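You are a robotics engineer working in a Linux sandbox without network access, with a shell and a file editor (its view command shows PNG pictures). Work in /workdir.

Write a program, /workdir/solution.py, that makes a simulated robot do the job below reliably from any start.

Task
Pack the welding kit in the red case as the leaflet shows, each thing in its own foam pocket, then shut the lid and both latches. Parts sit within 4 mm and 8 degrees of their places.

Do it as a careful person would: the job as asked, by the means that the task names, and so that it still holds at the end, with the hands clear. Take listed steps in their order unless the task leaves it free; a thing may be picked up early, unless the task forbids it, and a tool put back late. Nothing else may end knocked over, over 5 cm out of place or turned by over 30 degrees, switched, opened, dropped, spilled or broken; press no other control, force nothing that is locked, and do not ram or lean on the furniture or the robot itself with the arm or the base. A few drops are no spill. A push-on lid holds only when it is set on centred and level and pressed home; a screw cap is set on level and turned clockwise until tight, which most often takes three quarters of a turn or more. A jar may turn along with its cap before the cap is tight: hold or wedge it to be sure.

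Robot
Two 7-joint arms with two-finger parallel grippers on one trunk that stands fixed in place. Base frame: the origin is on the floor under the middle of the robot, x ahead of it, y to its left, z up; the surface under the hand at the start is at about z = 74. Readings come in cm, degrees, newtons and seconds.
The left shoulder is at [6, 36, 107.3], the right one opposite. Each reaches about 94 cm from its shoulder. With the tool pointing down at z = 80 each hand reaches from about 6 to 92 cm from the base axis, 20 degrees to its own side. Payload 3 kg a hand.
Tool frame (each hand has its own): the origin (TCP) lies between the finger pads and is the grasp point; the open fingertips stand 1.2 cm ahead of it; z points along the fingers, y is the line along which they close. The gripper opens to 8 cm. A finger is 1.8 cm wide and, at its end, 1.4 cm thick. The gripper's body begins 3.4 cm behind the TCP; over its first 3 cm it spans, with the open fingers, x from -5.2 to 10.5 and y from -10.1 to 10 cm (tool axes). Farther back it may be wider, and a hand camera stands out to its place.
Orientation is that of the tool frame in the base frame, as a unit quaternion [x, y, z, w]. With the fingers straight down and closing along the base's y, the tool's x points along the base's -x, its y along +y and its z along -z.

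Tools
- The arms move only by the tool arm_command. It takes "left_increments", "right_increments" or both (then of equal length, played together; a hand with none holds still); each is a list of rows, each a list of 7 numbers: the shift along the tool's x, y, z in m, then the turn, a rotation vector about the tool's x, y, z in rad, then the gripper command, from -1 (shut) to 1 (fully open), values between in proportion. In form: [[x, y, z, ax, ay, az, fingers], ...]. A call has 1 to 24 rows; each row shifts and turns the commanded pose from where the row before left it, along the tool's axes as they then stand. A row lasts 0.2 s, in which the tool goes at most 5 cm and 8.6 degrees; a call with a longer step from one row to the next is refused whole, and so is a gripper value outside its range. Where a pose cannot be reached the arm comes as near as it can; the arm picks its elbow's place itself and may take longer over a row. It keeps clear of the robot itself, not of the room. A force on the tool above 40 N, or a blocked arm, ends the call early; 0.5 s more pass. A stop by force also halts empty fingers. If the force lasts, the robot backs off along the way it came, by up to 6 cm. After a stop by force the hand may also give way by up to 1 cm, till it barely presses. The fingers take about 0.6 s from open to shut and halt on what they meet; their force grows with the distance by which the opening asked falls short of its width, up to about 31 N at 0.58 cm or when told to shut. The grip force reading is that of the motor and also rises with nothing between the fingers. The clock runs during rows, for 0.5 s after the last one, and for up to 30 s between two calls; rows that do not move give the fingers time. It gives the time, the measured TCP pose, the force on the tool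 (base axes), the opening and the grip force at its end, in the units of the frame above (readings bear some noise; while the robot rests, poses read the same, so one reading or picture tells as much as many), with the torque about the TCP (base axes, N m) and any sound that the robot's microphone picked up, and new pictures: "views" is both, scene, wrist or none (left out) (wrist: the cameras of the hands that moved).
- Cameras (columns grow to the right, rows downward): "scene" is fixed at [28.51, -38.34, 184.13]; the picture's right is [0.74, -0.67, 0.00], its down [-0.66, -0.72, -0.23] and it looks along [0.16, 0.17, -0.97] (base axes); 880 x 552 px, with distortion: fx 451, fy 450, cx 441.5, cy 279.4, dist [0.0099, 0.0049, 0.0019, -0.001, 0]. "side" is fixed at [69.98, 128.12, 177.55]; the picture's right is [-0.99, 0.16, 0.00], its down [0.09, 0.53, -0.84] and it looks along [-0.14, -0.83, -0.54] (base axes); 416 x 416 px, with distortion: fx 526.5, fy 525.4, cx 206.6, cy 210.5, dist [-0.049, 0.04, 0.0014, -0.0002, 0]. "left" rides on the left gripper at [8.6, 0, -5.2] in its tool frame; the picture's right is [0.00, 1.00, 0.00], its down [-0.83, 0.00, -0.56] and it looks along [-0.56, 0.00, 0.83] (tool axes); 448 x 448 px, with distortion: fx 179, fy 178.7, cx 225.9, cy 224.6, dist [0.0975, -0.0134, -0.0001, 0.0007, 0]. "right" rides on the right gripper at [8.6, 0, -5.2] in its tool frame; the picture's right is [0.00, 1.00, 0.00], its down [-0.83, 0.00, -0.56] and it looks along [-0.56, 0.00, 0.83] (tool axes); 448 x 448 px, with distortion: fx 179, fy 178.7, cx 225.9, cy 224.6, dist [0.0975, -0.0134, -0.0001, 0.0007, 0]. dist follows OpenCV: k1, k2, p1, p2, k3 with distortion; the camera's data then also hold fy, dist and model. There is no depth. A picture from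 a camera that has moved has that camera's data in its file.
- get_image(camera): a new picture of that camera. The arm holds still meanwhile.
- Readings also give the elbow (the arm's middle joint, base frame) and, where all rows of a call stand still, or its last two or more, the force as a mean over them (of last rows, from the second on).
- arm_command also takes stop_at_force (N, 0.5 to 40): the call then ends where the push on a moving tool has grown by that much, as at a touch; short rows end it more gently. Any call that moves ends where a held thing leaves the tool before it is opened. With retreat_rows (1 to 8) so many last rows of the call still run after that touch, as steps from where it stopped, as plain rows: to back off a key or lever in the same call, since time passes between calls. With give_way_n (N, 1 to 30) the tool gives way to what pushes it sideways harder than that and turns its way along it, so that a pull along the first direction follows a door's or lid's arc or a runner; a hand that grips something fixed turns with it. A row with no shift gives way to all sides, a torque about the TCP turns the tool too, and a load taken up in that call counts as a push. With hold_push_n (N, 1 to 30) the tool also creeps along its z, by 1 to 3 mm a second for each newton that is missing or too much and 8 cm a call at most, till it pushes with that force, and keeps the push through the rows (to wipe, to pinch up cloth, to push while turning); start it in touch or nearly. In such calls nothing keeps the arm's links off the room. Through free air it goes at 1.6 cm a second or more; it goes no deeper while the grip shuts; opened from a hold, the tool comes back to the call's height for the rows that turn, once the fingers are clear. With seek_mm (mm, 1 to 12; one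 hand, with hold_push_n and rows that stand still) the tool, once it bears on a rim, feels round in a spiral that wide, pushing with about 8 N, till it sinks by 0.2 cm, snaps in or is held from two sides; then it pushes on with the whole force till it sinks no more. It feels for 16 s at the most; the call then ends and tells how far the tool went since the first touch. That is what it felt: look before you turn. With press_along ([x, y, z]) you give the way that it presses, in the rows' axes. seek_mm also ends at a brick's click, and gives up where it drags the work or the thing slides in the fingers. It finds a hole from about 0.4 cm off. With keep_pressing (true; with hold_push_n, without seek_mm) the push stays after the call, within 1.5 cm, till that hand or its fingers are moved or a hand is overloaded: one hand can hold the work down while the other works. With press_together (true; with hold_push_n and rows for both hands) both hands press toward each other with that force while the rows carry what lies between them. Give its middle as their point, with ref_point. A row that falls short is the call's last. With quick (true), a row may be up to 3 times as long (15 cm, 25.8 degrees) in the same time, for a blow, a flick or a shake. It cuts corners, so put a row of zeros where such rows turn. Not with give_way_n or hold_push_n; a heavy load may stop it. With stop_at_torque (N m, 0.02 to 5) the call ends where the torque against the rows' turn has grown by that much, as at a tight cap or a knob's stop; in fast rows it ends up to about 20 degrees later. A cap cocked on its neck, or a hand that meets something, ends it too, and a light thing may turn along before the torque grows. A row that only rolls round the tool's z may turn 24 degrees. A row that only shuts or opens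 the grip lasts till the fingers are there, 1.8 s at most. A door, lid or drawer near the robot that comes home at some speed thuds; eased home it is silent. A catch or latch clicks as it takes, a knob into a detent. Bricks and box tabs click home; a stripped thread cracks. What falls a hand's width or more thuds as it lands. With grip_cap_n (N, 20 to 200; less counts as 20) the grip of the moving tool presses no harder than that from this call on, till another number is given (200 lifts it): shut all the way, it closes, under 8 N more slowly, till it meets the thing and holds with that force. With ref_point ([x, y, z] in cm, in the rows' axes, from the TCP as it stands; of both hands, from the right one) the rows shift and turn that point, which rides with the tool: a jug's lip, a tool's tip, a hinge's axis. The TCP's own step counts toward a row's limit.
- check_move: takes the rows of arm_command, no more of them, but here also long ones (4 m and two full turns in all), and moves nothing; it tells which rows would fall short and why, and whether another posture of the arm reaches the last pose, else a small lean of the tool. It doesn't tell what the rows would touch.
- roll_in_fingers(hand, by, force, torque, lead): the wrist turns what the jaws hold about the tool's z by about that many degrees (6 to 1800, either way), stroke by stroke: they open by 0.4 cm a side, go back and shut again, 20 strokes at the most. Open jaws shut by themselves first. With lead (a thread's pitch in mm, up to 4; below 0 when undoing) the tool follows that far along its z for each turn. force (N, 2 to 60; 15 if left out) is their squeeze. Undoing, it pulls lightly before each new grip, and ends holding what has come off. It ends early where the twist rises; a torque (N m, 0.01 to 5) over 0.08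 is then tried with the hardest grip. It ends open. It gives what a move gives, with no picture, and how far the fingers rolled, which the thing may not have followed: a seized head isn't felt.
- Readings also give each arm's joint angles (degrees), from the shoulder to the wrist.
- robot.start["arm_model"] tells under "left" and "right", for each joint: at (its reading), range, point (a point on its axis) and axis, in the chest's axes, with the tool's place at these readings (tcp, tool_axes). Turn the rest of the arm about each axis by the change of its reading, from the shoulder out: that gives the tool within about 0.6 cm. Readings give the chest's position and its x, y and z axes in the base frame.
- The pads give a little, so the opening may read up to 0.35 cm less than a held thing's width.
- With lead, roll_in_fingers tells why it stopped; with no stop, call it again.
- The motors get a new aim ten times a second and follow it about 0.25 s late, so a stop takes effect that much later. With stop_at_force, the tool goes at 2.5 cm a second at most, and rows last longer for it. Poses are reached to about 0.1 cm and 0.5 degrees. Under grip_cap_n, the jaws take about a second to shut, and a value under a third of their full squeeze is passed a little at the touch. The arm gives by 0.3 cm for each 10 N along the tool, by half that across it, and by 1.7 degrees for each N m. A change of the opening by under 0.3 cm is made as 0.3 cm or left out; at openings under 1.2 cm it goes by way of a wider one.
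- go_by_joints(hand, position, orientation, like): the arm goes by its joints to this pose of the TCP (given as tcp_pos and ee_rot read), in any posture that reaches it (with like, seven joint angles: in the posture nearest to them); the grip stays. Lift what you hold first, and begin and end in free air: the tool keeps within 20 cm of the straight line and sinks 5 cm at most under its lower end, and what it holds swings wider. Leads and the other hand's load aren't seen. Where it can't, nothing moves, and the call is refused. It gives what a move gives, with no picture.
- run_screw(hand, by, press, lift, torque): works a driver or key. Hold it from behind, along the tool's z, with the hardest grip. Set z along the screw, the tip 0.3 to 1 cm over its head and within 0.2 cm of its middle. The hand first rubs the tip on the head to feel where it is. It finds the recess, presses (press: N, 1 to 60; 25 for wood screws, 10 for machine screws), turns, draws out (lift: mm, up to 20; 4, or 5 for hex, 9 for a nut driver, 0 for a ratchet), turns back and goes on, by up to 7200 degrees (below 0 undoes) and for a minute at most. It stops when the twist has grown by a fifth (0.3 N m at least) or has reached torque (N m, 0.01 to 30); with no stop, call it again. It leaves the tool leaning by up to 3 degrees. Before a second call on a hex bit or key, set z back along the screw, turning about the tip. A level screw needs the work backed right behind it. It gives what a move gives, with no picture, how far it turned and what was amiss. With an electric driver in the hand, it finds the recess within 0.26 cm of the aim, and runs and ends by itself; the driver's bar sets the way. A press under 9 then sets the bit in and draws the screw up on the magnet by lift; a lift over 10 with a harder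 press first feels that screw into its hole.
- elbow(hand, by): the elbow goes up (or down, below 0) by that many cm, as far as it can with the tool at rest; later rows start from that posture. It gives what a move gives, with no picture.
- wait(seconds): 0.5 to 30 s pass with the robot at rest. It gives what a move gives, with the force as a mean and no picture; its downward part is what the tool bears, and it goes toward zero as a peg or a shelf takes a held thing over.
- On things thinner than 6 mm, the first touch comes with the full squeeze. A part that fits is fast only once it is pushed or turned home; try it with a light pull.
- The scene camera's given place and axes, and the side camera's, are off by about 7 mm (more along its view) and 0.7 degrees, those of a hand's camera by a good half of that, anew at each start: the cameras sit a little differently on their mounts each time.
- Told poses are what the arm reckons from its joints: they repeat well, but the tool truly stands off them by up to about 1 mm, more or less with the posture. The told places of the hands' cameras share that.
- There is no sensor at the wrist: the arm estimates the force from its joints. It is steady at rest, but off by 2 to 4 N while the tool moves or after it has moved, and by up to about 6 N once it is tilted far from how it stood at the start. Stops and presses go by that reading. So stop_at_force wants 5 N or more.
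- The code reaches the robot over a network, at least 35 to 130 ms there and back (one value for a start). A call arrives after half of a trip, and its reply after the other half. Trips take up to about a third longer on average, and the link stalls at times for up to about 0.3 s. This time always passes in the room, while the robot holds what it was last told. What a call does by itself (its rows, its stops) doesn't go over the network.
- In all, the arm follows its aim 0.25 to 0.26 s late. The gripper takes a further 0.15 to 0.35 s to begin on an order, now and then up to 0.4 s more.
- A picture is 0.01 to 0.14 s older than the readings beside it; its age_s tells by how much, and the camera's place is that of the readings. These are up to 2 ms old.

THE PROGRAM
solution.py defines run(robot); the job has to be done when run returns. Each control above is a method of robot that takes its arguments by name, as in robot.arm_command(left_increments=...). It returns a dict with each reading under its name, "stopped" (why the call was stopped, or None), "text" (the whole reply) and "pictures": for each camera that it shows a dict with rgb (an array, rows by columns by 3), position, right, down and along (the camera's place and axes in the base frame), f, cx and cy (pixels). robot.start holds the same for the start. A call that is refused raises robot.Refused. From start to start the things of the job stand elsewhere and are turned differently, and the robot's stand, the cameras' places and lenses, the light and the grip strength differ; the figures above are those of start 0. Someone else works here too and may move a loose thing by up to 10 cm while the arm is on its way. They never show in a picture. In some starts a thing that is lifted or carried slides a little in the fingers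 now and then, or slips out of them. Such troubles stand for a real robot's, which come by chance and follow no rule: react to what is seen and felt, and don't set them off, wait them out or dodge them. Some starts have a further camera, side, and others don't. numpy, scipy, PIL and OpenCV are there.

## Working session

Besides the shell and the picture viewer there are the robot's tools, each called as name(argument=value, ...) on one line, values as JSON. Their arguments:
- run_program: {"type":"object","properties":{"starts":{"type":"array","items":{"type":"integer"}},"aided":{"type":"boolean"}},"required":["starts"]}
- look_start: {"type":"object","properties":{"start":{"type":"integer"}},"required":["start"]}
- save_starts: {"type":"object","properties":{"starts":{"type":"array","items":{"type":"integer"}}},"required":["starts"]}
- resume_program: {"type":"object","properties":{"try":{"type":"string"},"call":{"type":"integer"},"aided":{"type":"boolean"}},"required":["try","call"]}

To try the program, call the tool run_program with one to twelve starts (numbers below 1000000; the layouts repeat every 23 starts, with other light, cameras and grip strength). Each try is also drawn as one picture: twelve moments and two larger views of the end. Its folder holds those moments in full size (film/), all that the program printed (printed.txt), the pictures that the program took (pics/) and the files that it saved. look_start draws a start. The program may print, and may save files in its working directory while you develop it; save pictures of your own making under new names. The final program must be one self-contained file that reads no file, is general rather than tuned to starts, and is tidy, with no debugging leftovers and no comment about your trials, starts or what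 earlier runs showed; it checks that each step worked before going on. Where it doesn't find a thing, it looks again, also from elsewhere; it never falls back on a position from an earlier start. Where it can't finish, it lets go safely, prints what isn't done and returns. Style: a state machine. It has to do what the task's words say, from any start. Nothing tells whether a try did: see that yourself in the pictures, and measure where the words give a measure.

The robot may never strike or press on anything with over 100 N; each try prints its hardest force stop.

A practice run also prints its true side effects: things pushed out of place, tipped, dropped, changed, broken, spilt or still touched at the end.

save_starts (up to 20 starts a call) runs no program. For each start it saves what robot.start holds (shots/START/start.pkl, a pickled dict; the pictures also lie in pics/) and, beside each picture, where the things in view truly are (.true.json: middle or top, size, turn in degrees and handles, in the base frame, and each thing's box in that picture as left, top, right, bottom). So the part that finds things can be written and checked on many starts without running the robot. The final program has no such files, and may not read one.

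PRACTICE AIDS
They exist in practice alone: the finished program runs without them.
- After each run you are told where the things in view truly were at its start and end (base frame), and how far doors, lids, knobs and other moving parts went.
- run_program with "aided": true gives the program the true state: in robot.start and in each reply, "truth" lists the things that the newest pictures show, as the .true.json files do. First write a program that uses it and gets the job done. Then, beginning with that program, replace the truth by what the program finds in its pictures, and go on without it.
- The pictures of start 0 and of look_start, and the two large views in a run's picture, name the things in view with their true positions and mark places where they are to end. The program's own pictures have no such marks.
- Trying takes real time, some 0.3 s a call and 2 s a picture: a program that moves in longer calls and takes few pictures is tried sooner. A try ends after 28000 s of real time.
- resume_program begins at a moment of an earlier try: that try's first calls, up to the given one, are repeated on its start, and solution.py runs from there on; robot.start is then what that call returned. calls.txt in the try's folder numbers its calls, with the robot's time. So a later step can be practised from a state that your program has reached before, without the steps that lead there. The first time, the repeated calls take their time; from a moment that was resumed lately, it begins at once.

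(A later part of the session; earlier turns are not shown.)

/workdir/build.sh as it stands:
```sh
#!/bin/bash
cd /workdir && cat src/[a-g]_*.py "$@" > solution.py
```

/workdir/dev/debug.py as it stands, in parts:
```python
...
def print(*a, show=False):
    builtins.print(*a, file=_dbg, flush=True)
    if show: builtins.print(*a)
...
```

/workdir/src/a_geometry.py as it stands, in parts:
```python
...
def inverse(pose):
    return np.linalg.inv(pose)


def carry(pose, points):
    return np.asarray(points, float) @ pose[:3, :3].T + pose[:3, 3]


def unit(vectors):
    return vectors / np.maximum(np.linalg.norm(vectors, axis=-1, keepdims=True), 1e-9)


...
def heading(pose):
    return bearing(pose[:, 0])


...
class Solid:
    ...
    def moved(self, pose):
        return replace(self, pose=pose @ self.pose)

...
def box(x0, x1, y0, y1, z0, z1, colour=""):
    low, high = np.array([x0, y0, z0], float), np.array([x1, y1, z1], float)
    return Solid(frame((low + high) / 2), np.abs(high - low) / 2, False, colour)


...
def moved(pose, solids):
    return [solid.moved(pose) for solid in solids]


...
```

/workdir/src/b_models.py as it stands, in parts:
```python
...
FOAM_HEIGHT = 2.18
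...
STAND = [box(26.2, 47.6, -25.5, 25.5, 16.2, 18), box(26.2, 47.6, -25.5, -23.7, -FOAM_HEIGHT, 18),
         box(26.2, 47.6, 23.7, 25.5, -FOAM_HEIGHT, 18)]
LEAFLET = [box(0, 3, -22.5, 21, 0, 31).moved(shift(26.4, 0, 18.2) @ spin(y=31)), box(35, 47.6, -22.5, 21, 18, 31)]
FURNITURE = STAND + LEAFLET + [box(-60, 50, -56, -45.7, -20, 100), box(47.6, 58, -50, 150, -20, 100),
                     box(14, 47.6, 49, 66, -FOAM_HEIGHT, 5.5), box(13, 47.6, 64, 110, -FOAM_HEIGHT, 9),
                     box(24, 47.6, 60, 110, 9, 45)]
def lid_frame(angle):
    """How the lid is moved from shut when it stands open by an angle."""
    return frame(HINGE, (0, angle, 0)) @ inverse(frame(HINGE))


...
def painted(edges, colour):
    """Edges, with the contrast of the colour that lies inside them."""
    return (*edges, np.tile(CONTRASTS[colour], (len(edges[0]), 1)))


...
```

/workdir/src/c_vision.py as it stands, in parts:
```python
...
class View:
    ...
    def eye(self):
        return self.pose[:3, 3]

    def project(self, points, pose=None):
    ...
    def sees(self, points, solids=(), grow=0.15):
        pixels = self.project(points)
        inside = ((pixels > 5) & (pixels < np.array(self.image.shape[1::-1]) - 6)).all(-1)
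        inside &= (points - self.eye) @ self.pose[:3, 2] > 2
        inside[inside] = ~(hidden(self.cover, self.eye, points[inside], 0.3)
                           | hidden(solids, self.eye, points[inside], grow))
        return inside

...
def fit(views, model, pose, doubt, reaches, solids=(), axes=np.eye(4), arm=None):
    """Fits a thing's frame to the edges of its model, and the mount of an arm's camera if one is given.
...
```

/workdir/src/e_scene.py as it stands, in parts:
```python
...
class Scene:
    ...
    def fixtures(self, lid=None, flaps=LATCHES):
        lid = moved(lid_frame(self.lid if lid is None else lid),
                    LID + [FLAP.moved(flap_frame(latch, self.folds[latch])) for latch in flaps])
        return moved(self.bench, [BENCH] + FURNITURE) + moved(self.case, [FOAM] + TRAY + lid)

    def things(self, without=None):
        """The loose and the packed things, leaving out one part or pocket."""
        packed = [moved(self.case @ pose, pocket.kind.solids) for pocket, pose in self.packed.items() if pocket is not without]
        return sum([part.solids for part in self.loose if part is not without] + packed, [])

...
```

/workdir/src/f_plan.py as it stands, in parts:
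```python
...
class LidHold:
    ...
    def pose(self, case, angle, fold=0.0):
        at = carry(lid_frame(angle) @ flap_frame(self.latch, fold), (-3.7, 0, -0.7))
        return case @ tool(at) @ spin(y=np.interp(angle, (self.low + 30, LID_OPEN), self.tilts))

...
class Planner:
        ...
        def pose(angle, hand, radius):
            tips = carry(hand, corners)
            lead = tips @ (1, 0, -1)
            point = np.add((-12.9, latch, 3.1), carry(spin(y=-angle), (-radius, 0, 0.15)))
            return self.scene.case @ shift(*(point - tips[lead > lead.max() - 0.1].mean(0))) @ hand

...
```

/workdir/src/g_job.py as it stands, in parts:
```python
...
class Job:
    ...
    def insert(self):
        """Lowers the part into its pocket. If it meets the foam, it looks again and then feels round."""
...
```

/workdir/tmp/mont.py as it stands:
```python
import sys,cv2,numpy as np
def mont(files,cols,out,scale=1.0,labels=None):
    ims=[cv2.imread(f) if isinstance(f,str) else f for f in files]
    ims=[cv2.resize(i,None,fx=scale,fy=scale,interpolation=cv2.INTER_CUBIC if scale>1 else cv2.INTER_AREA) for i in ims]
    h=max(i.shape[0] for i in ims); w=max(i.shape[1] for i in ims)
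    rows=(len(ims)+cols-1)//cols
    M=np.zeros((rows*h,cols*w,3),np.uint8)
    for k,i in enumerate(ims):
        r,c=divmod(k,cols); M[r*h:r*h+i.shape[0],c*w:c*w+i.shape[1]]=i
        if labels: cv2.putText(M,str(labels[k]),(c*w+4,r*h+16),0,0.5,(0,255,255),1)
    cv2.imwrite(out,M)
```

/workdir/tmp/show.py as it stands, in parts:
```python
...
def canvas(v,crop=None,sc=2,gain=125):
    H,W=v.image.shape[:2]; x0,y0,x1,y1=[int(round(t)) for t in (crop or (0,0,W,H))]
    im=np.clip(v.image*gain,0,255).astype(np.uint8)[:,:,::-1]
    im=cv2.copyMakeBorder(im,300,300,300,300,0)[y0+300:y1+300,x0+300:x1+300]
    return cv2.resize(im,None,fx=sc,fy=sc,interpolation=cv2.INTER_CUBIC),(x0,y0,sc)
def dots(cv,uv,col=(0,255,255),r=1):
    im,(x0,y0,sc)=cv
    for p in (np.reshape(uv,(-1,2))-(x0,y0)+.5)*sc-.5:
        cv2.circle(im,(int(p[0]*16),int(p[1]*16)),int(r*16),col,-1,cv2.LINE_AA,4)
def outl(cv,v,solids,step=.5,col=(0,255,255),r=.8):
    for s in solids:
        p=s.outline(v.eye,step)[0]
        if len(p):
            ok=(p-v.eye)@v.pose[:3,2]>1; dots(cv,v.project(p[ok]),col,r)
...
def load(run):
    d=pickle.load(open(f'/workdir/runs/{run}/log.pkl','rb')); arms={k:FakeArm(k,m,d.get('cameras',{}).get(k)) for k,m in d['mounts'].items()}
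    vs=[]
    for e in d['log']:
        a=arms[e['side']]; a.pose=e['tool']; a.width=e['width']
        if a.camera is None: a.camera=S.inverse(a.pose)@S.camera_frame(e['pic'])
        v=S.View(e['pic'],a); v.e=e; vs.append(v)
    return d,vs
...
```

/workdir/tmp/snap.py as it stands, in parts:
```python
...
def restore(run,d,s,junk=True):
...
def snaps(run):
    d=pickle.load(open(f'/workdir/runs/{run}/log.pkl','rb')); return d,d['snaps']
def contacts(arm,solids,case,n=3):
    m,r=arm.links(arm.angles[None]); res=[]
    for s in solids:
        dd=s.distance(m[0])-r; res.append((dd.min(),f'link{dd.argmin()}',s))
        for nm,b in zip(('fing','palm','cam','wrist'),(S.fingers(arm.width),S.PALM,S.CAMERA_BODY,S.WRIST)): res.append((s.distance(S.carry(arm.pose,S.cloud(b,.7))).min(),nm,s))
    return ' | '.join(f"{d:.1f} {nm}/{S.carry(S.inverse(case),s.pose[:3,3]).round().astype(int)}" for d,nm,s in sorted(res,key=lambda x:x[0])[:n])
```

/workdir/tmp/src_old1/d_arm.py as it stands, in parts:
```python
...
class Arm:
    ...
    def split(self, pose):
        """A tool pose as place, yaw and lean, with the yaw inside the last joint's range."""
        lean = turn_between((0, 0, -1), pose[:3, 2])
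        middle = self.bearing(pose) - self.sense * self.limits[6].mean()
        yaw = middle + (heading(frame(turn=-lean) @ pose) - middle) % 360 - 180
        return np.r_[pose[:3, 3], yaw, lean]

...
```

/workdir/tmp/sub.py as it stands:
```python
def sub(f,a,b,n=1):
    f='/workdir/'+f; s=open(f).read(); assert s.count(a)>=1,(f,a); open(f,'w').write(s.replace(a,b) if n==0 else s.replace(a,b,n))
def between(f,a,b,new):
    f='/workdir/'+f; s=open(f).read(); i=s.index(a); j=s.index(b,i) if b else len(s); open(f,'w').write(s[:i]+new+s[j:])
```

```bash
cd /workdir/tmp; cat > t74.py <<'E'
import sys; sys.path.insert(0,'/workdir/tmp')
from snap import *
run='026_start44'
d,ss=snaps(run)
for s in [s for s in ss if s['state']=='RECOVER']:
    sc,arms,pl=restore(run,d,s); a=arms[1]
    print(S.carry(S.inverse(sc.bench),a.pose[:3,3]).round(1),a.angles.round(),contacts(a,sc.fixtures()+sc.things(),sc.bench,4))
E
python t74.py; grep -n "^5[23][0-9]" ../runs/026_start44/calls.txt | cut -c1-200 | sed -n 10,14p; cat ../src/d_arm.py
```

```text
[26.4 29.3  1.5] [  9.  58.   3.  80.  10.  22. -26.] 0.6 fing/[24 30 -1] | 0.6 fing/[37 25  8] | 0.9 palm/[37 25  8] | 1.9 wrist/[37 25  8]
[26.4 29.4  2.1] [  9.  57.   3.  80.   9.  21. -24.] 0.6 fing/[37 25  8] | 0.9 fing/[24 30 -1] | 0.9 palm/[37 25  8] | 1.9 wrist/[37 25  8]
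[26.4 29.3  1.6] [ 10.  58.   2.  80.  12.  21. -26.] 0.6 fing/[37 25  8] | 0.6 fing/[24 30 -1] | 0.9 palm/[37 25  8] | 1.9 wrist/[37 25  8]
529:529 1033.3 s go_by_joints
530:530 1034.8 s arm_command
531:531 1037.9 s arm_command
532:532 1039.7 s arm_command
533:533 1041.5 s arm_command


# ---------------------------------------------------------------------------- the arms

class Setback(Exception):
    """A step did not work out as planned."""


class NoWay(Setback):
    """No move could be planned."""


@dataclass
class Load:
    """A part in the fingers: its frame in the tool's, its width, and how well the camera saw it there."""
    kind: Kind
    pose: np.ndarray
    width: float
    agreement: float = 0.0


class Arm:
    """One arm: its readings, its kinematics with the elbow up, and its moves."""

    BODY = Skin(cloud(PALM + CAMERA_BODY + WRIST, 1.1), 3.5)
    FINGER = Skin(cloud(FINGER, 0.4), 1.2)
    ELBOW_PLAY = np.array([0.5, 0.5, 1, 1, 1, 1.5, 1.5, 1.5, 1.5, 1.5, 1])
    CENTRING = np.array([0, 0, 1.0, 0, 0.15, 0, 0])
    JOINT_MARGINS = np.array([[10, -10], [8, -8], [20, -20], [30, -3], [20, -20], [8, -8], [10, -10]])

    def __init__(self, robot, side):
        self.robot, self.side = robot, side
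        model = robot.start["arm_model"][side]
        chest = frame(robot.start["chest position"])
        chest[:3, :3] = np.transpose(robot.start["chest axes"])
        self.rest_angles = np.array(model["at"], float)
        self.limits = np.array(model["range"], float) + self.JOINT_MARGINS
        self.pivots = carry(chest, model["point"])
        self.axes = unit(np.array(model["axis"]) @ chest[:3, :3].T)
        self.shoulder, self.sense = self.pivots[0], np.sign(self.axes[0, 2])
        self.column = disc(11, -35, 8).moved(frame(self.shoulder))
        self.parking = tool(self.shoulder + (32, 0, 20))
        self.sounds = ""
        self.read(robot.start)
        self.camera = inverse(self.pose) @ camera_frame(robot.start["pictures"][side])
        self.mount = np.eye(4)
        self.load = None
        self.rest_pose = self.aim = self.pose
        self.opening = min(self.width, FULL_OPENING)

    def read(self, reply):
        self.reply = reply
        self.pose = frame(reply[self.side + "_tcp_pos"],
                          Rotation.from_quat(reply[self.side + "_ee_rot"]).as_rotvec(degrees=True))
        self.width = reply[self.side + "_width"]
        self.force = np.array(reply[self.side + "_contact_force"], float)
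        self.angles = np.array(reply[self.side + "_joint angles"], float)
        self.sounds += "".join(line for line in reply["text"].splitlines() if "heard" in line)

    def make_way(self, y):
        """Moves the parking place out on the arm's own side, if it lies within 27 cm of that y."""
        side = np.sign(self.shoulder[1])
        out = max(0.0, 27 - side * (self.shoulder[1] - y))
        self.parking = tool(self.shoulder + (32 - 0.4 * out, side * out, 20))

    @property
    def holds_load(self):
        return self.width > self.load.width - min(0.8, 0.6 * self.load.width)

    # Kinematics

    def chain(self, angles):
        """The joints' points and axes and the tool's pose, for each row of joint angles."""
        motion = np.tile(np.eye(4), (len(angles), 1, 1))
        pivots, axes = [], []
        for pivot, axis, change in zip(self.pivots, self.axes, np.radians(angles - self.rest_angles).T):
            pivots.append(motion[:, :3, :3] @ pivot + motion[:, :3, 3])
            axes.append(motion[:, :3, :3] @ axis)
            step = np.tile(np.eye(4), (len(angles), 1, 1))
            step[:, :3, :3] = Rotation.from_rotvec(change[:, None] * axis).as_matrix()
            step[:, :3, 3] = pivot - step[:, :3, :3] @ pivot
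            motion = motion @ step
        return np.stack(pivots, 1), np.stack(axes, 1), motion @ self.rest_pose

    def slopes(self, angles):
        """The tool's pose, and how each joint shifts it (in units of 30 cm) and turns it."""
        pivots, axes, poses = self.chain(angles)
        return poses, np.concatenate([np.cross(axes, poses[:, None, :3, 3] - pivots) / 30, axes], 2)

    def postures(self, poses):
        """The joint angles for each pose, and whether they are well in range."""
        poses = np.array(poses)
        wrists = poses[:, :3, 3] - 21 * poses[:, :3, 2] - self.shoulder
        yaw = np.degrees(np.arctan2(-poses[:, 0, 1] - poses[:, 1, 0], poses[:, 1, 1] - poses[:, 0, 0]))
        middle = self.limits[6].mean()
        angles = np.tile([0.0, 0, 0, 125, 0, 55, 0], (len(poses), 1))
        angles[:, 0] = self.sense * bearing(wrists.T)
        angles[:, 6] = self.sense * (bearing(wrists.T) - yaw)
        for pull in np.geomspace(0.3, 3e-4, 14):
            reached, slopes = self.slopes(angles)
            twist = Rotation.from_matrix(poses[:, :3, :3] @ reached[:, :3, :3].transpose(0, 2, 1)).as_rotvec()
            miss = np.c_[(poses - reached)[:, :3, 3] / 30, twist]
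            change = np.linalg.solve(slopes @ slopes.transpose(0, 2, 1) + pull * np.diag(self.CENTRING + 0.02),
                                     slopes @ miss[..., None] - pull * (self.CENTRING * np.radians(angles))[..., None])
            angles += np.degrees(np.clip(change[..., 0], -0.5, 0.5))
        angles[:, 6] = middle + (angles[:, 6] - middle + 180) % 360 - 180
        return angles, self.in_range(angles) & (np.abs(miss).max(1) < 0.002)

    def in_range(self, angles, excess=0.0):
        return ((angles >= self.limits[:, 0] - excess) & (angles <= self.limits[:, 1] + excess)).all(1)

    def links(self, angles):
        """Balls that cover the links: their middles for each row of joint angles, and their radii."""
        pivots, axes, _ = self.chain(angles)
        wrist, inward, back = pivots[:, 5], axes[:, 5] * self.sense, unit(pivots[:, 3] - pivots[:, 5])
        back = axes[:, 4] * np.sign((axes[:, 4] * back).sum(1, keepdims=True))
        balls = [(wrist + along * back + aside * inward, radius) for along, aside, radius in (
            (0, 1, 5.5), (0, 7.5, 5.8), (7, 7.5, 5.5), (14, 5, 6.5), (21, 1.5, 7), (29, 0, 7), (36, 0, 7.5))]
        balls += [(pivots[:, 3] + aside * axes[:, 3], 7.5) for aside in (-5, 5)]
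        balls += [(pivots[:, 2], 7.5), ((pivots[:, 2] + pivots[:, 0]) / 2, 7)]
        return np.stack([middle for middle, _ in balls], 1), np.array([radius for _, radius in balls])

    @classmethod
    def hand_room(cls, poses, solids, opening, load=None, enough=1.5):
        """How much room the hand has to spare at each pose; below zero if it touches."""
        aside = np.zeros_like(poses)
        aside[:, :3, 3] = poses[:, :3, 1] * np.reshape(opening, (-1, 1)) / 2
        skins = [(poses, cls.BODY, 0.3), (poses + aside, cls.FINGER, 0), ((poses - aside) @ spin(z=180), cls.FINGER, 0)]
        spare = np.full(len(poses), float(enough))
        for at, skin, pad in skins + ([(poses @ load.pose, load.kind.skin, 0)] if load else []):
            free = spare > -0.5
            spare[free] = np.minimum(spare[free], skin.clearance(solids, at[free], enough + pad) - pad)
        return spare

    def link_room(self, angles, solids):
        middles, radii = self.links(angles)
        return (distance(solids, middles) - radii - self.ELBOW_PLAY).min(1)

    def room_in(self, angles, solids, opening, load=None, enough=1.5):
        """How much room the whole arm has to spare in each posture."""
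        return np.minimum(self.link_room(angles, solids),
                          self.hand_room(self.chain(angles)[2], solids + [self.column], opening, load, enough))

    def room(self, poses, solids, opening, load=None, enough=1.5):
        """How much room the whole arm has to spare at each pose; below zero where it cannot reach."""
        poses = np.reshape(poses, (-1, 4, 4))
        spare = self.hand_room(poses, solids + [self.column], opening, load, enough)
        free = spare > -0.3
        if free.any():
            angles, reachable = self.postures(poses[free])
            spare[free] = np.where(reachable, np.minimum(spare[free], self.link_room(angles, solids)), -1)
        return spare

    def solids(self, pose=None):
        """The arm as an obstacle, where it is or with its tool at a pose."""
        middles, radii = self.links(self.angles[None] if pose is None else self.postures([pose])[0])
        hand = PALM + CAMERA_BODY + WRIST + fingers(self.width)
        hand += moved(self.load.pose, self.load.kind.solids) if self.load else []
        return (moved(self.pose if pose is None else pose, hand) + [self.column]
                + [disc(r + 1, -r, r).moved(frame(middle)) for middle, r in zip(middles[0], radii)])

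    # Moves

    def command(self, rows, **options):
        self.read(self.robot.arm_command(**{self.side + "_increments": rows}, **options))
        return self.reply["stopped"]

    def row(self, step=np.eye(4)):
        return [*map(float, step[:3, 3] / 100), *map(float, np.radians(turn_of(step))),
                float(np.clip(2 * self.opening / FULL_OPENING - 1, -1, 1))]

    def travel(self, *goals, step=2.0, turn=4.0, **options):
        """Goes straight through the poses, in rows of at most step and turn. Tells whether it was stopped."""
        poses = [self.aim]
        for goal in goals:
            start, change = poses[-1], inverse(poses[-1]) @ goal
            count = max(1, int(np.ceil(max(np.divide(apart(start, goal), (step, turn))) - 1e-6)))
            poses += [start @ frame(change[:3, 3] * share, turn_of(change) * share)
                      for share in np.arange(1, count + 1) / count]
        rows = [self.row(inverse(a) @ b) for a, b in zip(poses, poses[1:])]
        for first in range(0, len(rows), 24):
            if self.command(rows[first:first + 24], **options):
                self.aim = self.pose
                return True
        self.aim = poses[-1]
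        return False

    def move(self, *goals, **options):
        """Goes straight through the poses, where nothing should be in the way."""
        self.travel(*goals, **options)
        self.check_arrival()

    def swing(self, pose, angles):
        """Goes by the joints to a pose in a posture. A load is carried along that way slowly."""
        if self.load:
            self.move(*self.chain(np.linspace(self.angles, angles, 5))[2][1:-1], pose, step=1.6, turn=5)
            if np.abs(self.angles - angles).max() < 4:
                return
        self.read(self.robot.go_by_joints(hand=self.side, position=pose[:3, 3].tolist(), like=angles.tolist(),
                                          orientation=Rotation.from_matrix(pose[:3, :3]).as_quat().tolist()))
        self.aim = pose
        self.check_arrival()

    def check_arrival(self):
        far, angle = apart(self.pose, self.aim)
        if self.load and not self.holds_load:
            raise Setback(f"the {self.load.kind.name} has slipped out of the fingers")
        if self.reply["stopped"] or far > 1.0 or angle > 4:
            self.aim = self.pose
            raise Setback(f"the {self.side} arm did not get through ({self.reply['stopped'] or 'out of reach'})")

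    def grip(self, opening, squeeze=200):
        self.opening = float(np.clip(opening, 0, FULL_OPENING))
        self.command([self.row()] * 4, grip_cap_n=squeeze)

    def release(self, gap):
        self.grip(self.load.width + gap + 0.2)
        self.load = None

    def lay_down(self):
        """Lowers the load onto whatever is under it and lets go."""
        self.travel(shift(z=BENCH_HEIGHT - self.aim[2, 3]) @ self.aim, step=0.3, stop_at_force=6)
        self.release(0.8)
        self.move(shift(z=5) @ self.aim, step=1)

    def look(self):
        self.command([self.row()], views="wrist")
        return View(self.reply["pictures"][self.side], self)
```

View /workdir/runs/026_start44/film/09_1035s.png

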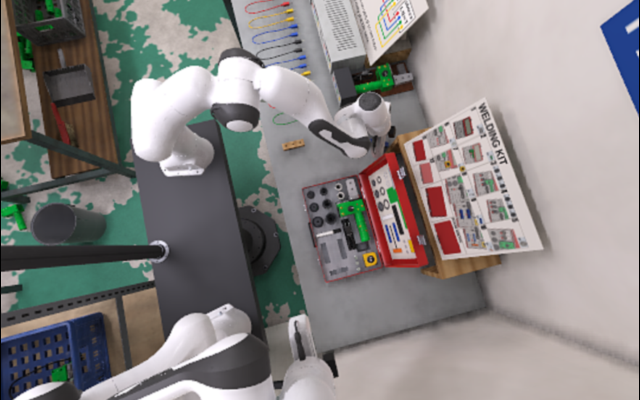

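```bash
cd /workdir/tmp; cat > t75.py <<'E'
from show import *
d,vs=load('026_start44'); b=d['case']; ims=[]
for i in (108,109):
    v=vs[i]; cv=canvas(v,None,1.6)
    for s in S.moved(b,S.FURNITURE[:3]+S.FURNITURE[-3:-2]): outl(cv,v,[s],.4)
    ims.append(cv[0])
cv2.imwrite('o.png',np.hstack(ims))
E
python t75.py
```

```text
(no output)
```

View /workdir/tmp/o.png

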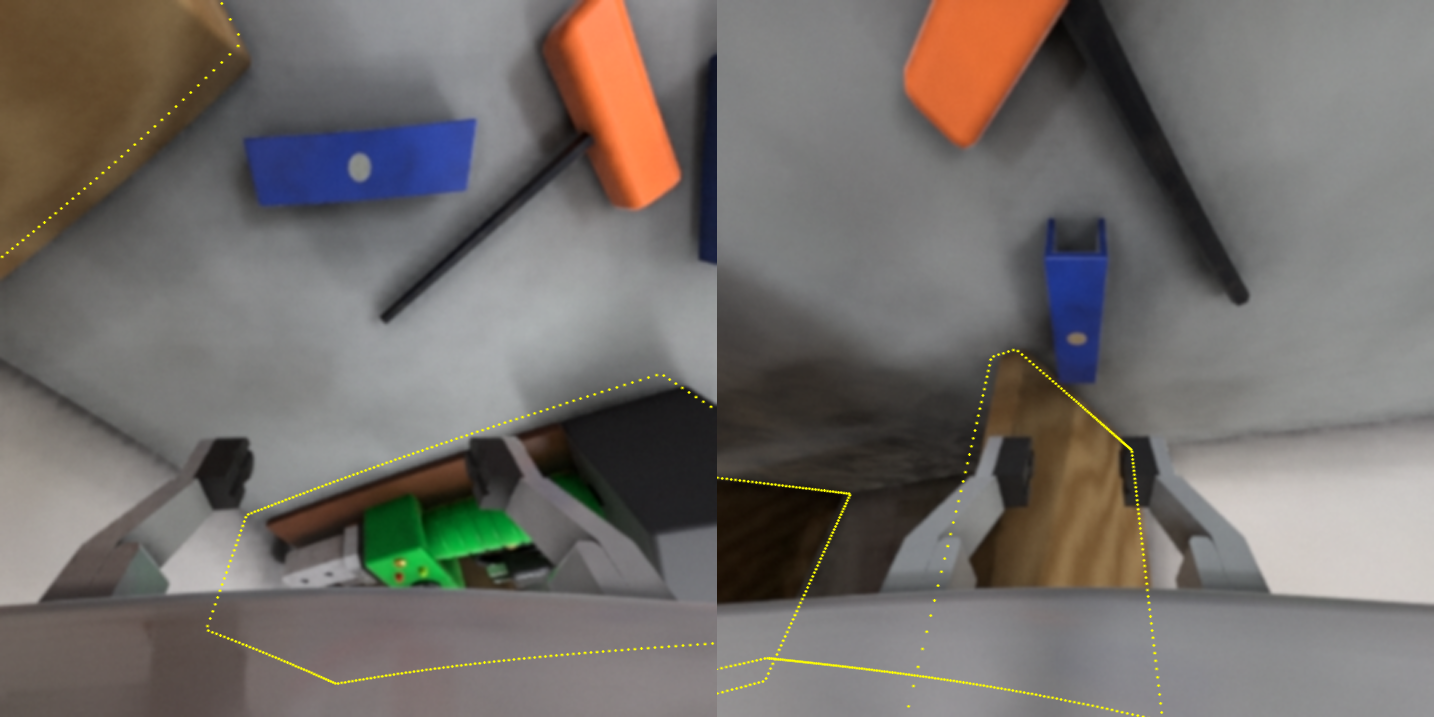

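```bash
cd /workdir/tmp; cat > t76.py <<'E'
from show import *
import glob,os
np.set_printoptions(suppress=True,precision=2,linewidth=170)
def line(a,b,out):
    a,b=np.array(a,float),np.array(b,float); P=np.linspace(a,b,25); return S.painted((P,np.tile(S.unit(b-a),(25,1)),np.tile(np.array(out,float),(25,1))),'wood')
z=-2.18
E={'Lout':(line((27,25.5,z),(40,25.5,z),(0,1,0)),1),'Lin':(line((27,23.7,z),(36,23.7,z),(0,-1,0)),1),'Lfront':(line((26.2,24,z),(26.2,25.3,z),(-1,0,0)),0),
   'Rout':(line((27,-25.5,z),(40,-25.5,z),(0,-1,0)),1),'Rin':(line((27,-23.7,z),(36,-23.7,z),(0,1,0)),1),'Rfront':(line((26.2,-24,z),(26.2,-25.3,z),(-1,0,0)),0)}
def one(run):
    d,vs=load(run); b=d['case']; out=[]
    for k,(e,ax) in E.items():
        P=S.carry(b,e[0]); n=b[:3,:3]@e[2][0]
        good=[v for v in vs if (v.eye-P[0])@n>2 and np.linalg.norm(v.eye-P[0])<38 and v.e['load'] is None]
        doubt=np.full(6,.001); doubt[ax]=1
        f=S.fit(good,lambda eye:e,b,doubt,(7,5,3,2),S.moved(b,S.TRAY+S.moved(S.lid_frame(105),S.LID)))
        out.append(f"{k} {(S.inverse(b)@f.pose)[ax,3]:5.2f}({f.agreement:.1f},{f.count:3d})" if f.count>20 and f.agreement>.3 else f"{k}      -       ")
    return f"L{int(run.split('start')[1])%23:2d} {b[:2,3]} {S.heading(b):5.2f} "+' '.join(out)
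if __name__=='__main__':
    from multiprocessing import Pool
    runs=[os.path.basename(r) for pat in ('024','026') for r in sorted(glob.glob(f'/workdir/runs/{pat}*'))]
    with Pool(2) as P:
        for l in P.imap(one,runs): print(l)
E
time python t76.py
```

```text
L10 [56.49 -9.07] -0.07 Lout  0.45(0.8,379) Lin      -        Lfront  0.12(0.7,864) Rout -0.23(0.6,597) Rin -0.48(1.0,137) Rfront  0.24(0.8,750)
L13 [ 46.57 -29.02] -0.01 Lout  0.43(0.7,333) Lin  0.64(0.7,256) Lfront  0.11(0.6,818) Rout -0.51(0.8,339) Rin      -        Rfront  0.06(0.7,439)
L14 [46.52 -9.02] -0.10 Lout  0.46(0.8,107) Lin  0.67(1.0, 50) Lfront  0.19(0.8,182) Rout -0.31(0.9,100) Rin      -        Rfront  0.32(0.9, 75)
L15 [56.55 -9.04] -0.02 Lout  0.49(0.7,514) Lin  0.61(0.8,163) Lfront  0.13(0.5,890) Rout -0.38(0.6,354) Rin -0.51(0.7,122) Rfront  0.07(0.8,443)
L19 [ 51.54 -14.08]  0.05 Lout  0.45(0.9,239) Lin  0.57(0.9,167) Lfront  0.34(0.4,579) Rout -0.54(0.7, 92) Rin      -        Rfront  0.17(0.8, 74)
L20 [ 41.46 -34.63]  0.02 Lout      -        Lin      -        Lfront      -        Rout      -        Rin      -        Rfront      -       
L 3 [56.52 -9.04] -0.05 Lout  0.49(0.7,466) Lin  0.61(0.9,206) Lfront  0.09(0.3,935) Rout -0.31(0.8,446) Rin -0.48(0.9,150) Rfront  0.10(0.7,648)
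L 7 [46.53 -9.06] -0.04 Lout  0.49(0.9,114) Lin      -        Lfront  0.26(0.7,205) Rout -0.26(0.9, 94) Rin -0.58(0.8,151) Rfront  0.08(0.9,125)
L 1 [ 56.54 -19.03]  0.08 Lout  0.46(0.8,148) Lin      -        Lfront  0.32(0.8,200) Rout -0.52(0.9,125) Rin      -        Rfront  0.23(0.8,100)
L 2 [ 56.44 -19.08]  0.03 Lout  0.43(0.7,196) Lin      -        Lfront  0.27(0.8,261) Rout -0.32(0.7, 94) Rin      -        Rfront  0.14(0.8,129)
L 4 [56.6  -8.97]  0.09 Lout  0.50(0.8,119) Lin  0.57(1.0, 46) Lfront  0.19(0.4,427) Rout -0.57(0.9,100) Rin      -        Rfront  0.07(0.6,150)
L 6 [56.51 -9.08] -0.06 Lout  0.50(0.8,114) Lin      -        Lfront  0.32(0.6,131) Rout -0.31(0.9,100) Rin      -        Rfront  0.27(0.9, 75)
L 8 [ 56.59 -18.99]  0.03 Lout  0.47(0.8,187) Lin      -        Lfront  0.27(0.7,259) Rout -0.59(0.8, 75) Rin      -        Rfront  0.08(0.7, 75)
L 9 [ 41.49 -14.02] -0.16 Lout  0.45(0.9,236) Lin      -        Lfront  0.10(0.6,404) Rout -0.34(0.8,120) Rin -0.44(1.0, 26) Rfront  0.27(0.8,137)
L11 [ 56.49 -19.07] -0.02 Lout  0.44(0.9,208) Lin      -        Lfront  0.23(0.8,325) Rout -0.30(0.8, 79) Rin -0.48(0.8, 37) Rfront  0.24(0.7,104)
L16 [ 51.56 -14.  ]  0.04 Lout  0.43(0.9,152) Lin  0.63(0.9, 75) Lfront  0.26(0.8,221) Rout -0.42(0.7,103) Rin      -        Rfront  0.32(0.8,125)
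L17 [46.56 -9.  ]  0.01 Lout  0.44(0.9,325) Lin      -        Lfront  0.24(0.8,425) Rout -0.34(0.9,144) Rin      -        Rfront  0.21(0.3,223)
L18 [ 51.53 -24.02]  0.16 Lout  0.35(0.7,220) Lin      -        Lfront  0.42(0.8,286) Rout -0.50(0.9,178) Rin      -        Rfront  0.15(0.4,300)
L21 [56.51 -9.04] -0.17 Lout  0.54(0.7,370) Lin      -        Lfront  0.18(0.4,443) Rout -0.16(0.9,100) Rin      -        Rfront  0.27(0.8,100)
L22 [ 56.58 -19.  ] -0.01 Lout  0.45(0.9,290) Lin  0.65(0.6, 79) Lfront  0.22(0.8,486) Rout -0.41(1.0,104) Rin      -        Rfront  0.09(0.8,144)
real	0m23.099s
user	0m39.955s
sys	0m4.150s
```

```bash
cd /workdir/tmp; cat > t77.py <<'E'
from show import *
d,vs=load('026_start44'); b=d['case']; ims=[]
S.STAND[:]=[S.box(26.35, 47.6, -26, 26, 16.2, 18), S.box(26.35, 47.6, -26, -24.2, -2.18, 18), S.box(26.35, 47.6, 24.2, 26, -2.18, 18)]
for P0 in ((26.35,25,17),(26.35,-25,17),(26.35,0,17)):
    P=S.carry(b,P0)
    c=[v for v in vs if v.sees(P[None],S.moved(b,S.moved(S.lid_frame(105),S.LID)))[0] and (v.eye-P)[0]<-4]
    c=sorted(c,key=lambda v:np.linalg.norm(v.eye-P)+1.0*abs(v.eye[2]-P[2]))[:2]
    for v in c:
        m=v.project(P); cv=canvas(v,(m[0]-70,m[1]-70,m[0]+70,m[1]+70),3.2)
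        for s in S.moved(b,S.STAND+S.LEAFLET[:1]): outl(cv,v,[s],.5)
        for z in (16.2,18): dots(cv,v.project(S.carry(b,np.linspace((26.35,-26,z),(26.35,26,z),105))),(255,255,0))
        ims.append(cv[0][:440,:440]); print(S.carry(S.inverse(b),v.eye).round())
cv2.imwrite('o.png',np.vstack([np.hstack(ims[::2]),np.hstack(ims[1::2])]))
E
python t77.py; cat allfeas.sh
```

```text
[-24.  -9.  51.]
cd /workdir; (OMP_NUM_THREADS=1 timeout 570 python3 tmp/feas.py 0 1 2 3 4 5 6 7 8 9 10 11 > tmp/f1.txt 2>&1 & OMP_NUM_THREADS=1 timeout 570 python3 tmp/feas.py 12 13 14 15 16 17 18 19 20 21 22 > tmp/f2.txt 2>&1; wait); cat tmp/f1.txt tmp/f2.txt Traceback (most recent call last):
  File "/workdir/tmp/t77.py", line 13, in <module>
    cv2.imwrite('o.png',np.vstack([np.hstack(ims[::2]),np.hstack(ims[1::2])]))
                                                       ~~~~~~~~~^^^^^^^^^^^
    return _nx.concatenate(arrs, 1, dtype=dtype, casting=casting)
           ~~~~~~~~~~~~~~~^^^^^^^^^^^^^^^^^^^^^^^^^^^^^^^^^^^^^^^
ValueError: need at least one array to concatenate
```

View /workdir/tmp/o.png

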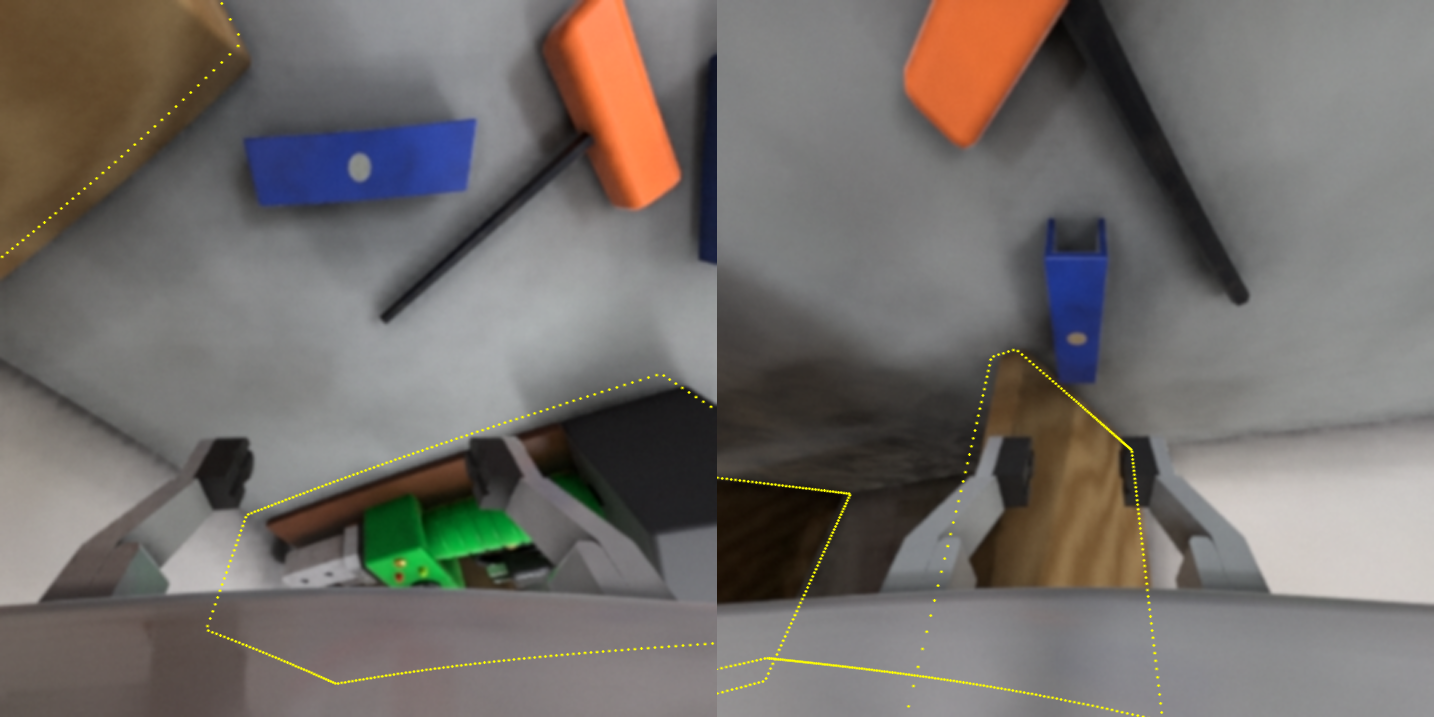

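```bash
cd /workdir/tmp; cat > t77.py <<'E'
from show import *
import glob,os
S.STAND[:]=[S.box(26.35, 47.6, -26, 26, 16.2, 18), S.box(26.35, 47.6, -26, -24.2, -2.18, 18), S.box(26.35, 47.6, 24.2, 26, -2.18, 18)]
C=[]
for r in sorted(glob.glob('/workdir/runs/024*'))+sorted(glob.glob('/workdir/runs/02[23]*'))[:4]:
    d,vs=load(os.path.basename(r)); b=d['case']
    for k,P0 in enumerate(((26.35,25,17),(26.35,-25,17),(26.35,0,17))):
        P=S.carry(b,P0)
        for v in vs:
            if (v.eye-P)[0]<-4 and v.sees(P[None],S.moved(b,S.moved(S.lid_frame(105),S.LID)))[0]: C.append((np.linalg.norm(v.eye-P)+abs(v.eye[2]-P[2]),k,v,b,P))
    C=sum([sorted([c for c in C if c[1]==k],key=lambda c:c[0])[:2] for k in range(3)],[])
ims=[]
for _,k,v,b,P in C:
    m=v.project(P); cv=canvas(v,(m[0]-70,m[1]-70,m[0]+70,m[1]+70),3.2)
    for s in S.moved(b,S.STAND+S.LEAFLET[:1]): outl(cv,v,[s],.5)
    for z in (16.2,18): dots(cv,v.project(S.carry(b,np.linspace((26.35,-26,z),(26.35,26,z),105))),(255,255,0))
    ims.append(cv[0][:440,:440]); print(S.carry(S.inverse(b),v.eye).round())
ims+=[ims[0]*0]*(6-len(ims))
cv2.imwrite('o.png',np.vstack([np.hstack(ims[::2]),np.hstack(ims[1::2])]))
E
python t77.py
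```

```text
[22. 17. 26.]
[-9. 17. 50.]
[ 16. -29.  25.]
[ 17. -29.  25.]
[17. 45.  5.]
```

View /workdir/tmp/o.png

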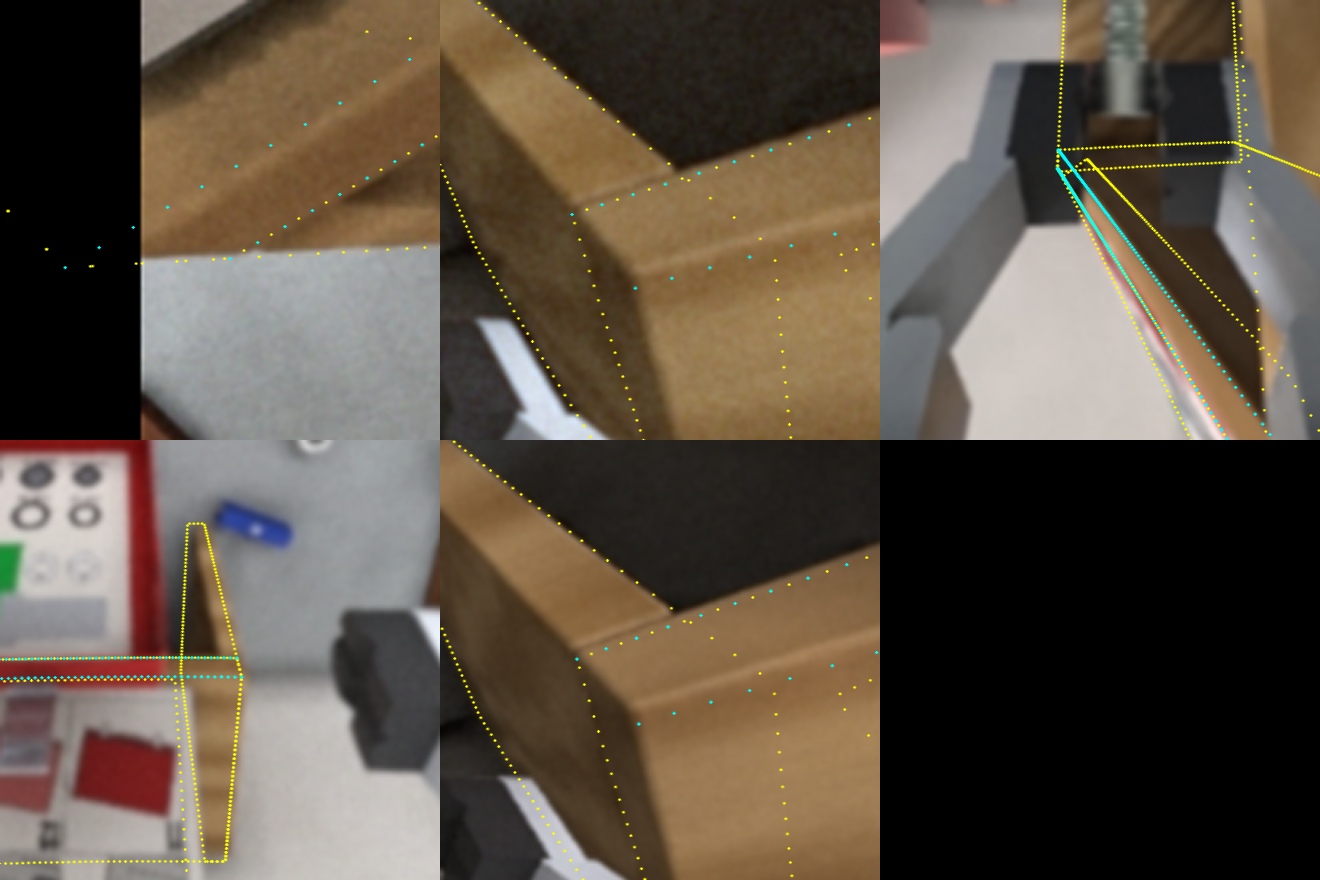

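```bash
cd /workdir; python - <<'E'
import sys; sys.path.insert(0,'tmp')
from sub import *
between('src/b_models.py','STAND = [box(26.2','LEAFLET = ','''STAND = [box(26.35, 47.6, -26, 26, 16.05, 18), box(26.35, 47.6, -26, -24.2, -FOAM_HEIGHT, 18),
         box(26.35, 47.6, 24.2, 26, -FOAM_HEIGHT, 18)]
''')
E
./build.sh dev/debug.py; bash tmp/allfeas.sh | cut -c1-330
```

```text
L0 r-11/20 l11/12 tapmea(-16,-24)rt15 stafoo(16,16)rLt8s48 key(25,1)rLt28 25
L1 r-11/12 l11/12 medcup(24,11)rLt15 stafoo(26,-9)rLt40s48 17
L2 r-11/12 l11/12 key(21,-17)rLt0 16
L3 r-11/12 l11/12 medcup(18,21)lLt0 cou(24,27)lLt40 tapmea(28,-13)rLt40s15 stafoo(28,6)lLt52s20 key(20,-27)rt15 25
L4 r-11/12 l11/12 mar(31,-4)rLt28s48 key(19,-25)rLt8 21
L5 r-11/12 l11/12 mar(26,-9)rLt46 stafoo(19,18)lLt0 key(18,-25)rLt8 26
L6 r-11/12 l11/12 mar(-5,-22)rt10 stafoo(19,14)lLt0 key(28,-15)rLt28s35 27
L7 r-11/12 l11/12 larcup(19,13)lLt0 mar(35,-9)rLt52 PULL[-4.1 -5.7] stafoo(11,49)lt22s20 key(26,7)rLt15 51
L8 r-11/12 l11/12 medcup(17,22)lLt0 stafoo(23,30)lt8s48 20
L9 r-11/20 l11/12 key(22,-16)rLt22 18
L10 r-11/12 l11/12 mednos(18,19)lLt8 tapmea(22,-33)rt8 mar(29,-16)rLt28s20 stafoo(27,16)lLt28s35 key(27,5)rLt40 27
L11 r-11/12 l11/12 stafoo(23,12)rLt8 key(19,-14)rLt8 19
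L12 r-11/12 l11/12 medcup(19,12)lLt0 key(19,-8)rLt8 20
L13 r-11/20 l11/12 smacup(29,18)lLt34 cou(20,22)rLt0 mar(25,-15)rLt46 stafoo(27,0)rLt40 key(20,-28)rLt0 27
L14 r-11/12 l11/12 mar(-4,-21)rt0 PULL[-3.6 -1.8] stafoo(28,18)lLt46s58 key(29,-10)rLt28 51
L15 r-11/12 l11/12 stafoo(29,15)rLt52s48 key(27,4)rLt15 20
L16 r-11/12 l11/12 mar(22,-16)rLt8s20 stafoo(28,15)lLt40s48 21
L17 r-11/12 l11/12 stafoo(24,-1)rLt28s48 stafoo(22,10)lLt15 16
L18 r-11/12 l11/12 bol(21,21)lLt8 key(22,-22)rLt28 23
L19 r-11/12 l11/12 cou(17,22)lLt0 bol(25,25)lLt40 mar(24,-11)rLt28s58 stafoo(18,40)lt0s48 stafoo(24,10)rLt8 30
L20 r-11/20 l11/12 medcup(21,16)lLt8 bol(-17,-1)rt34 tapmea(-18,-16)rt28 mar(25,-12)rLt22s35 stafoo(21,7)rLt0s20 31
L21 r-11/12 l11/12 medcup(24,24)lLt34 key(28,-3)rLt22 19
L22 r-11/12 l11/12 larcup(22,22)lLt8 mar(25,-8)rLt22 stafoo(18,11)rLt0s20 23
```

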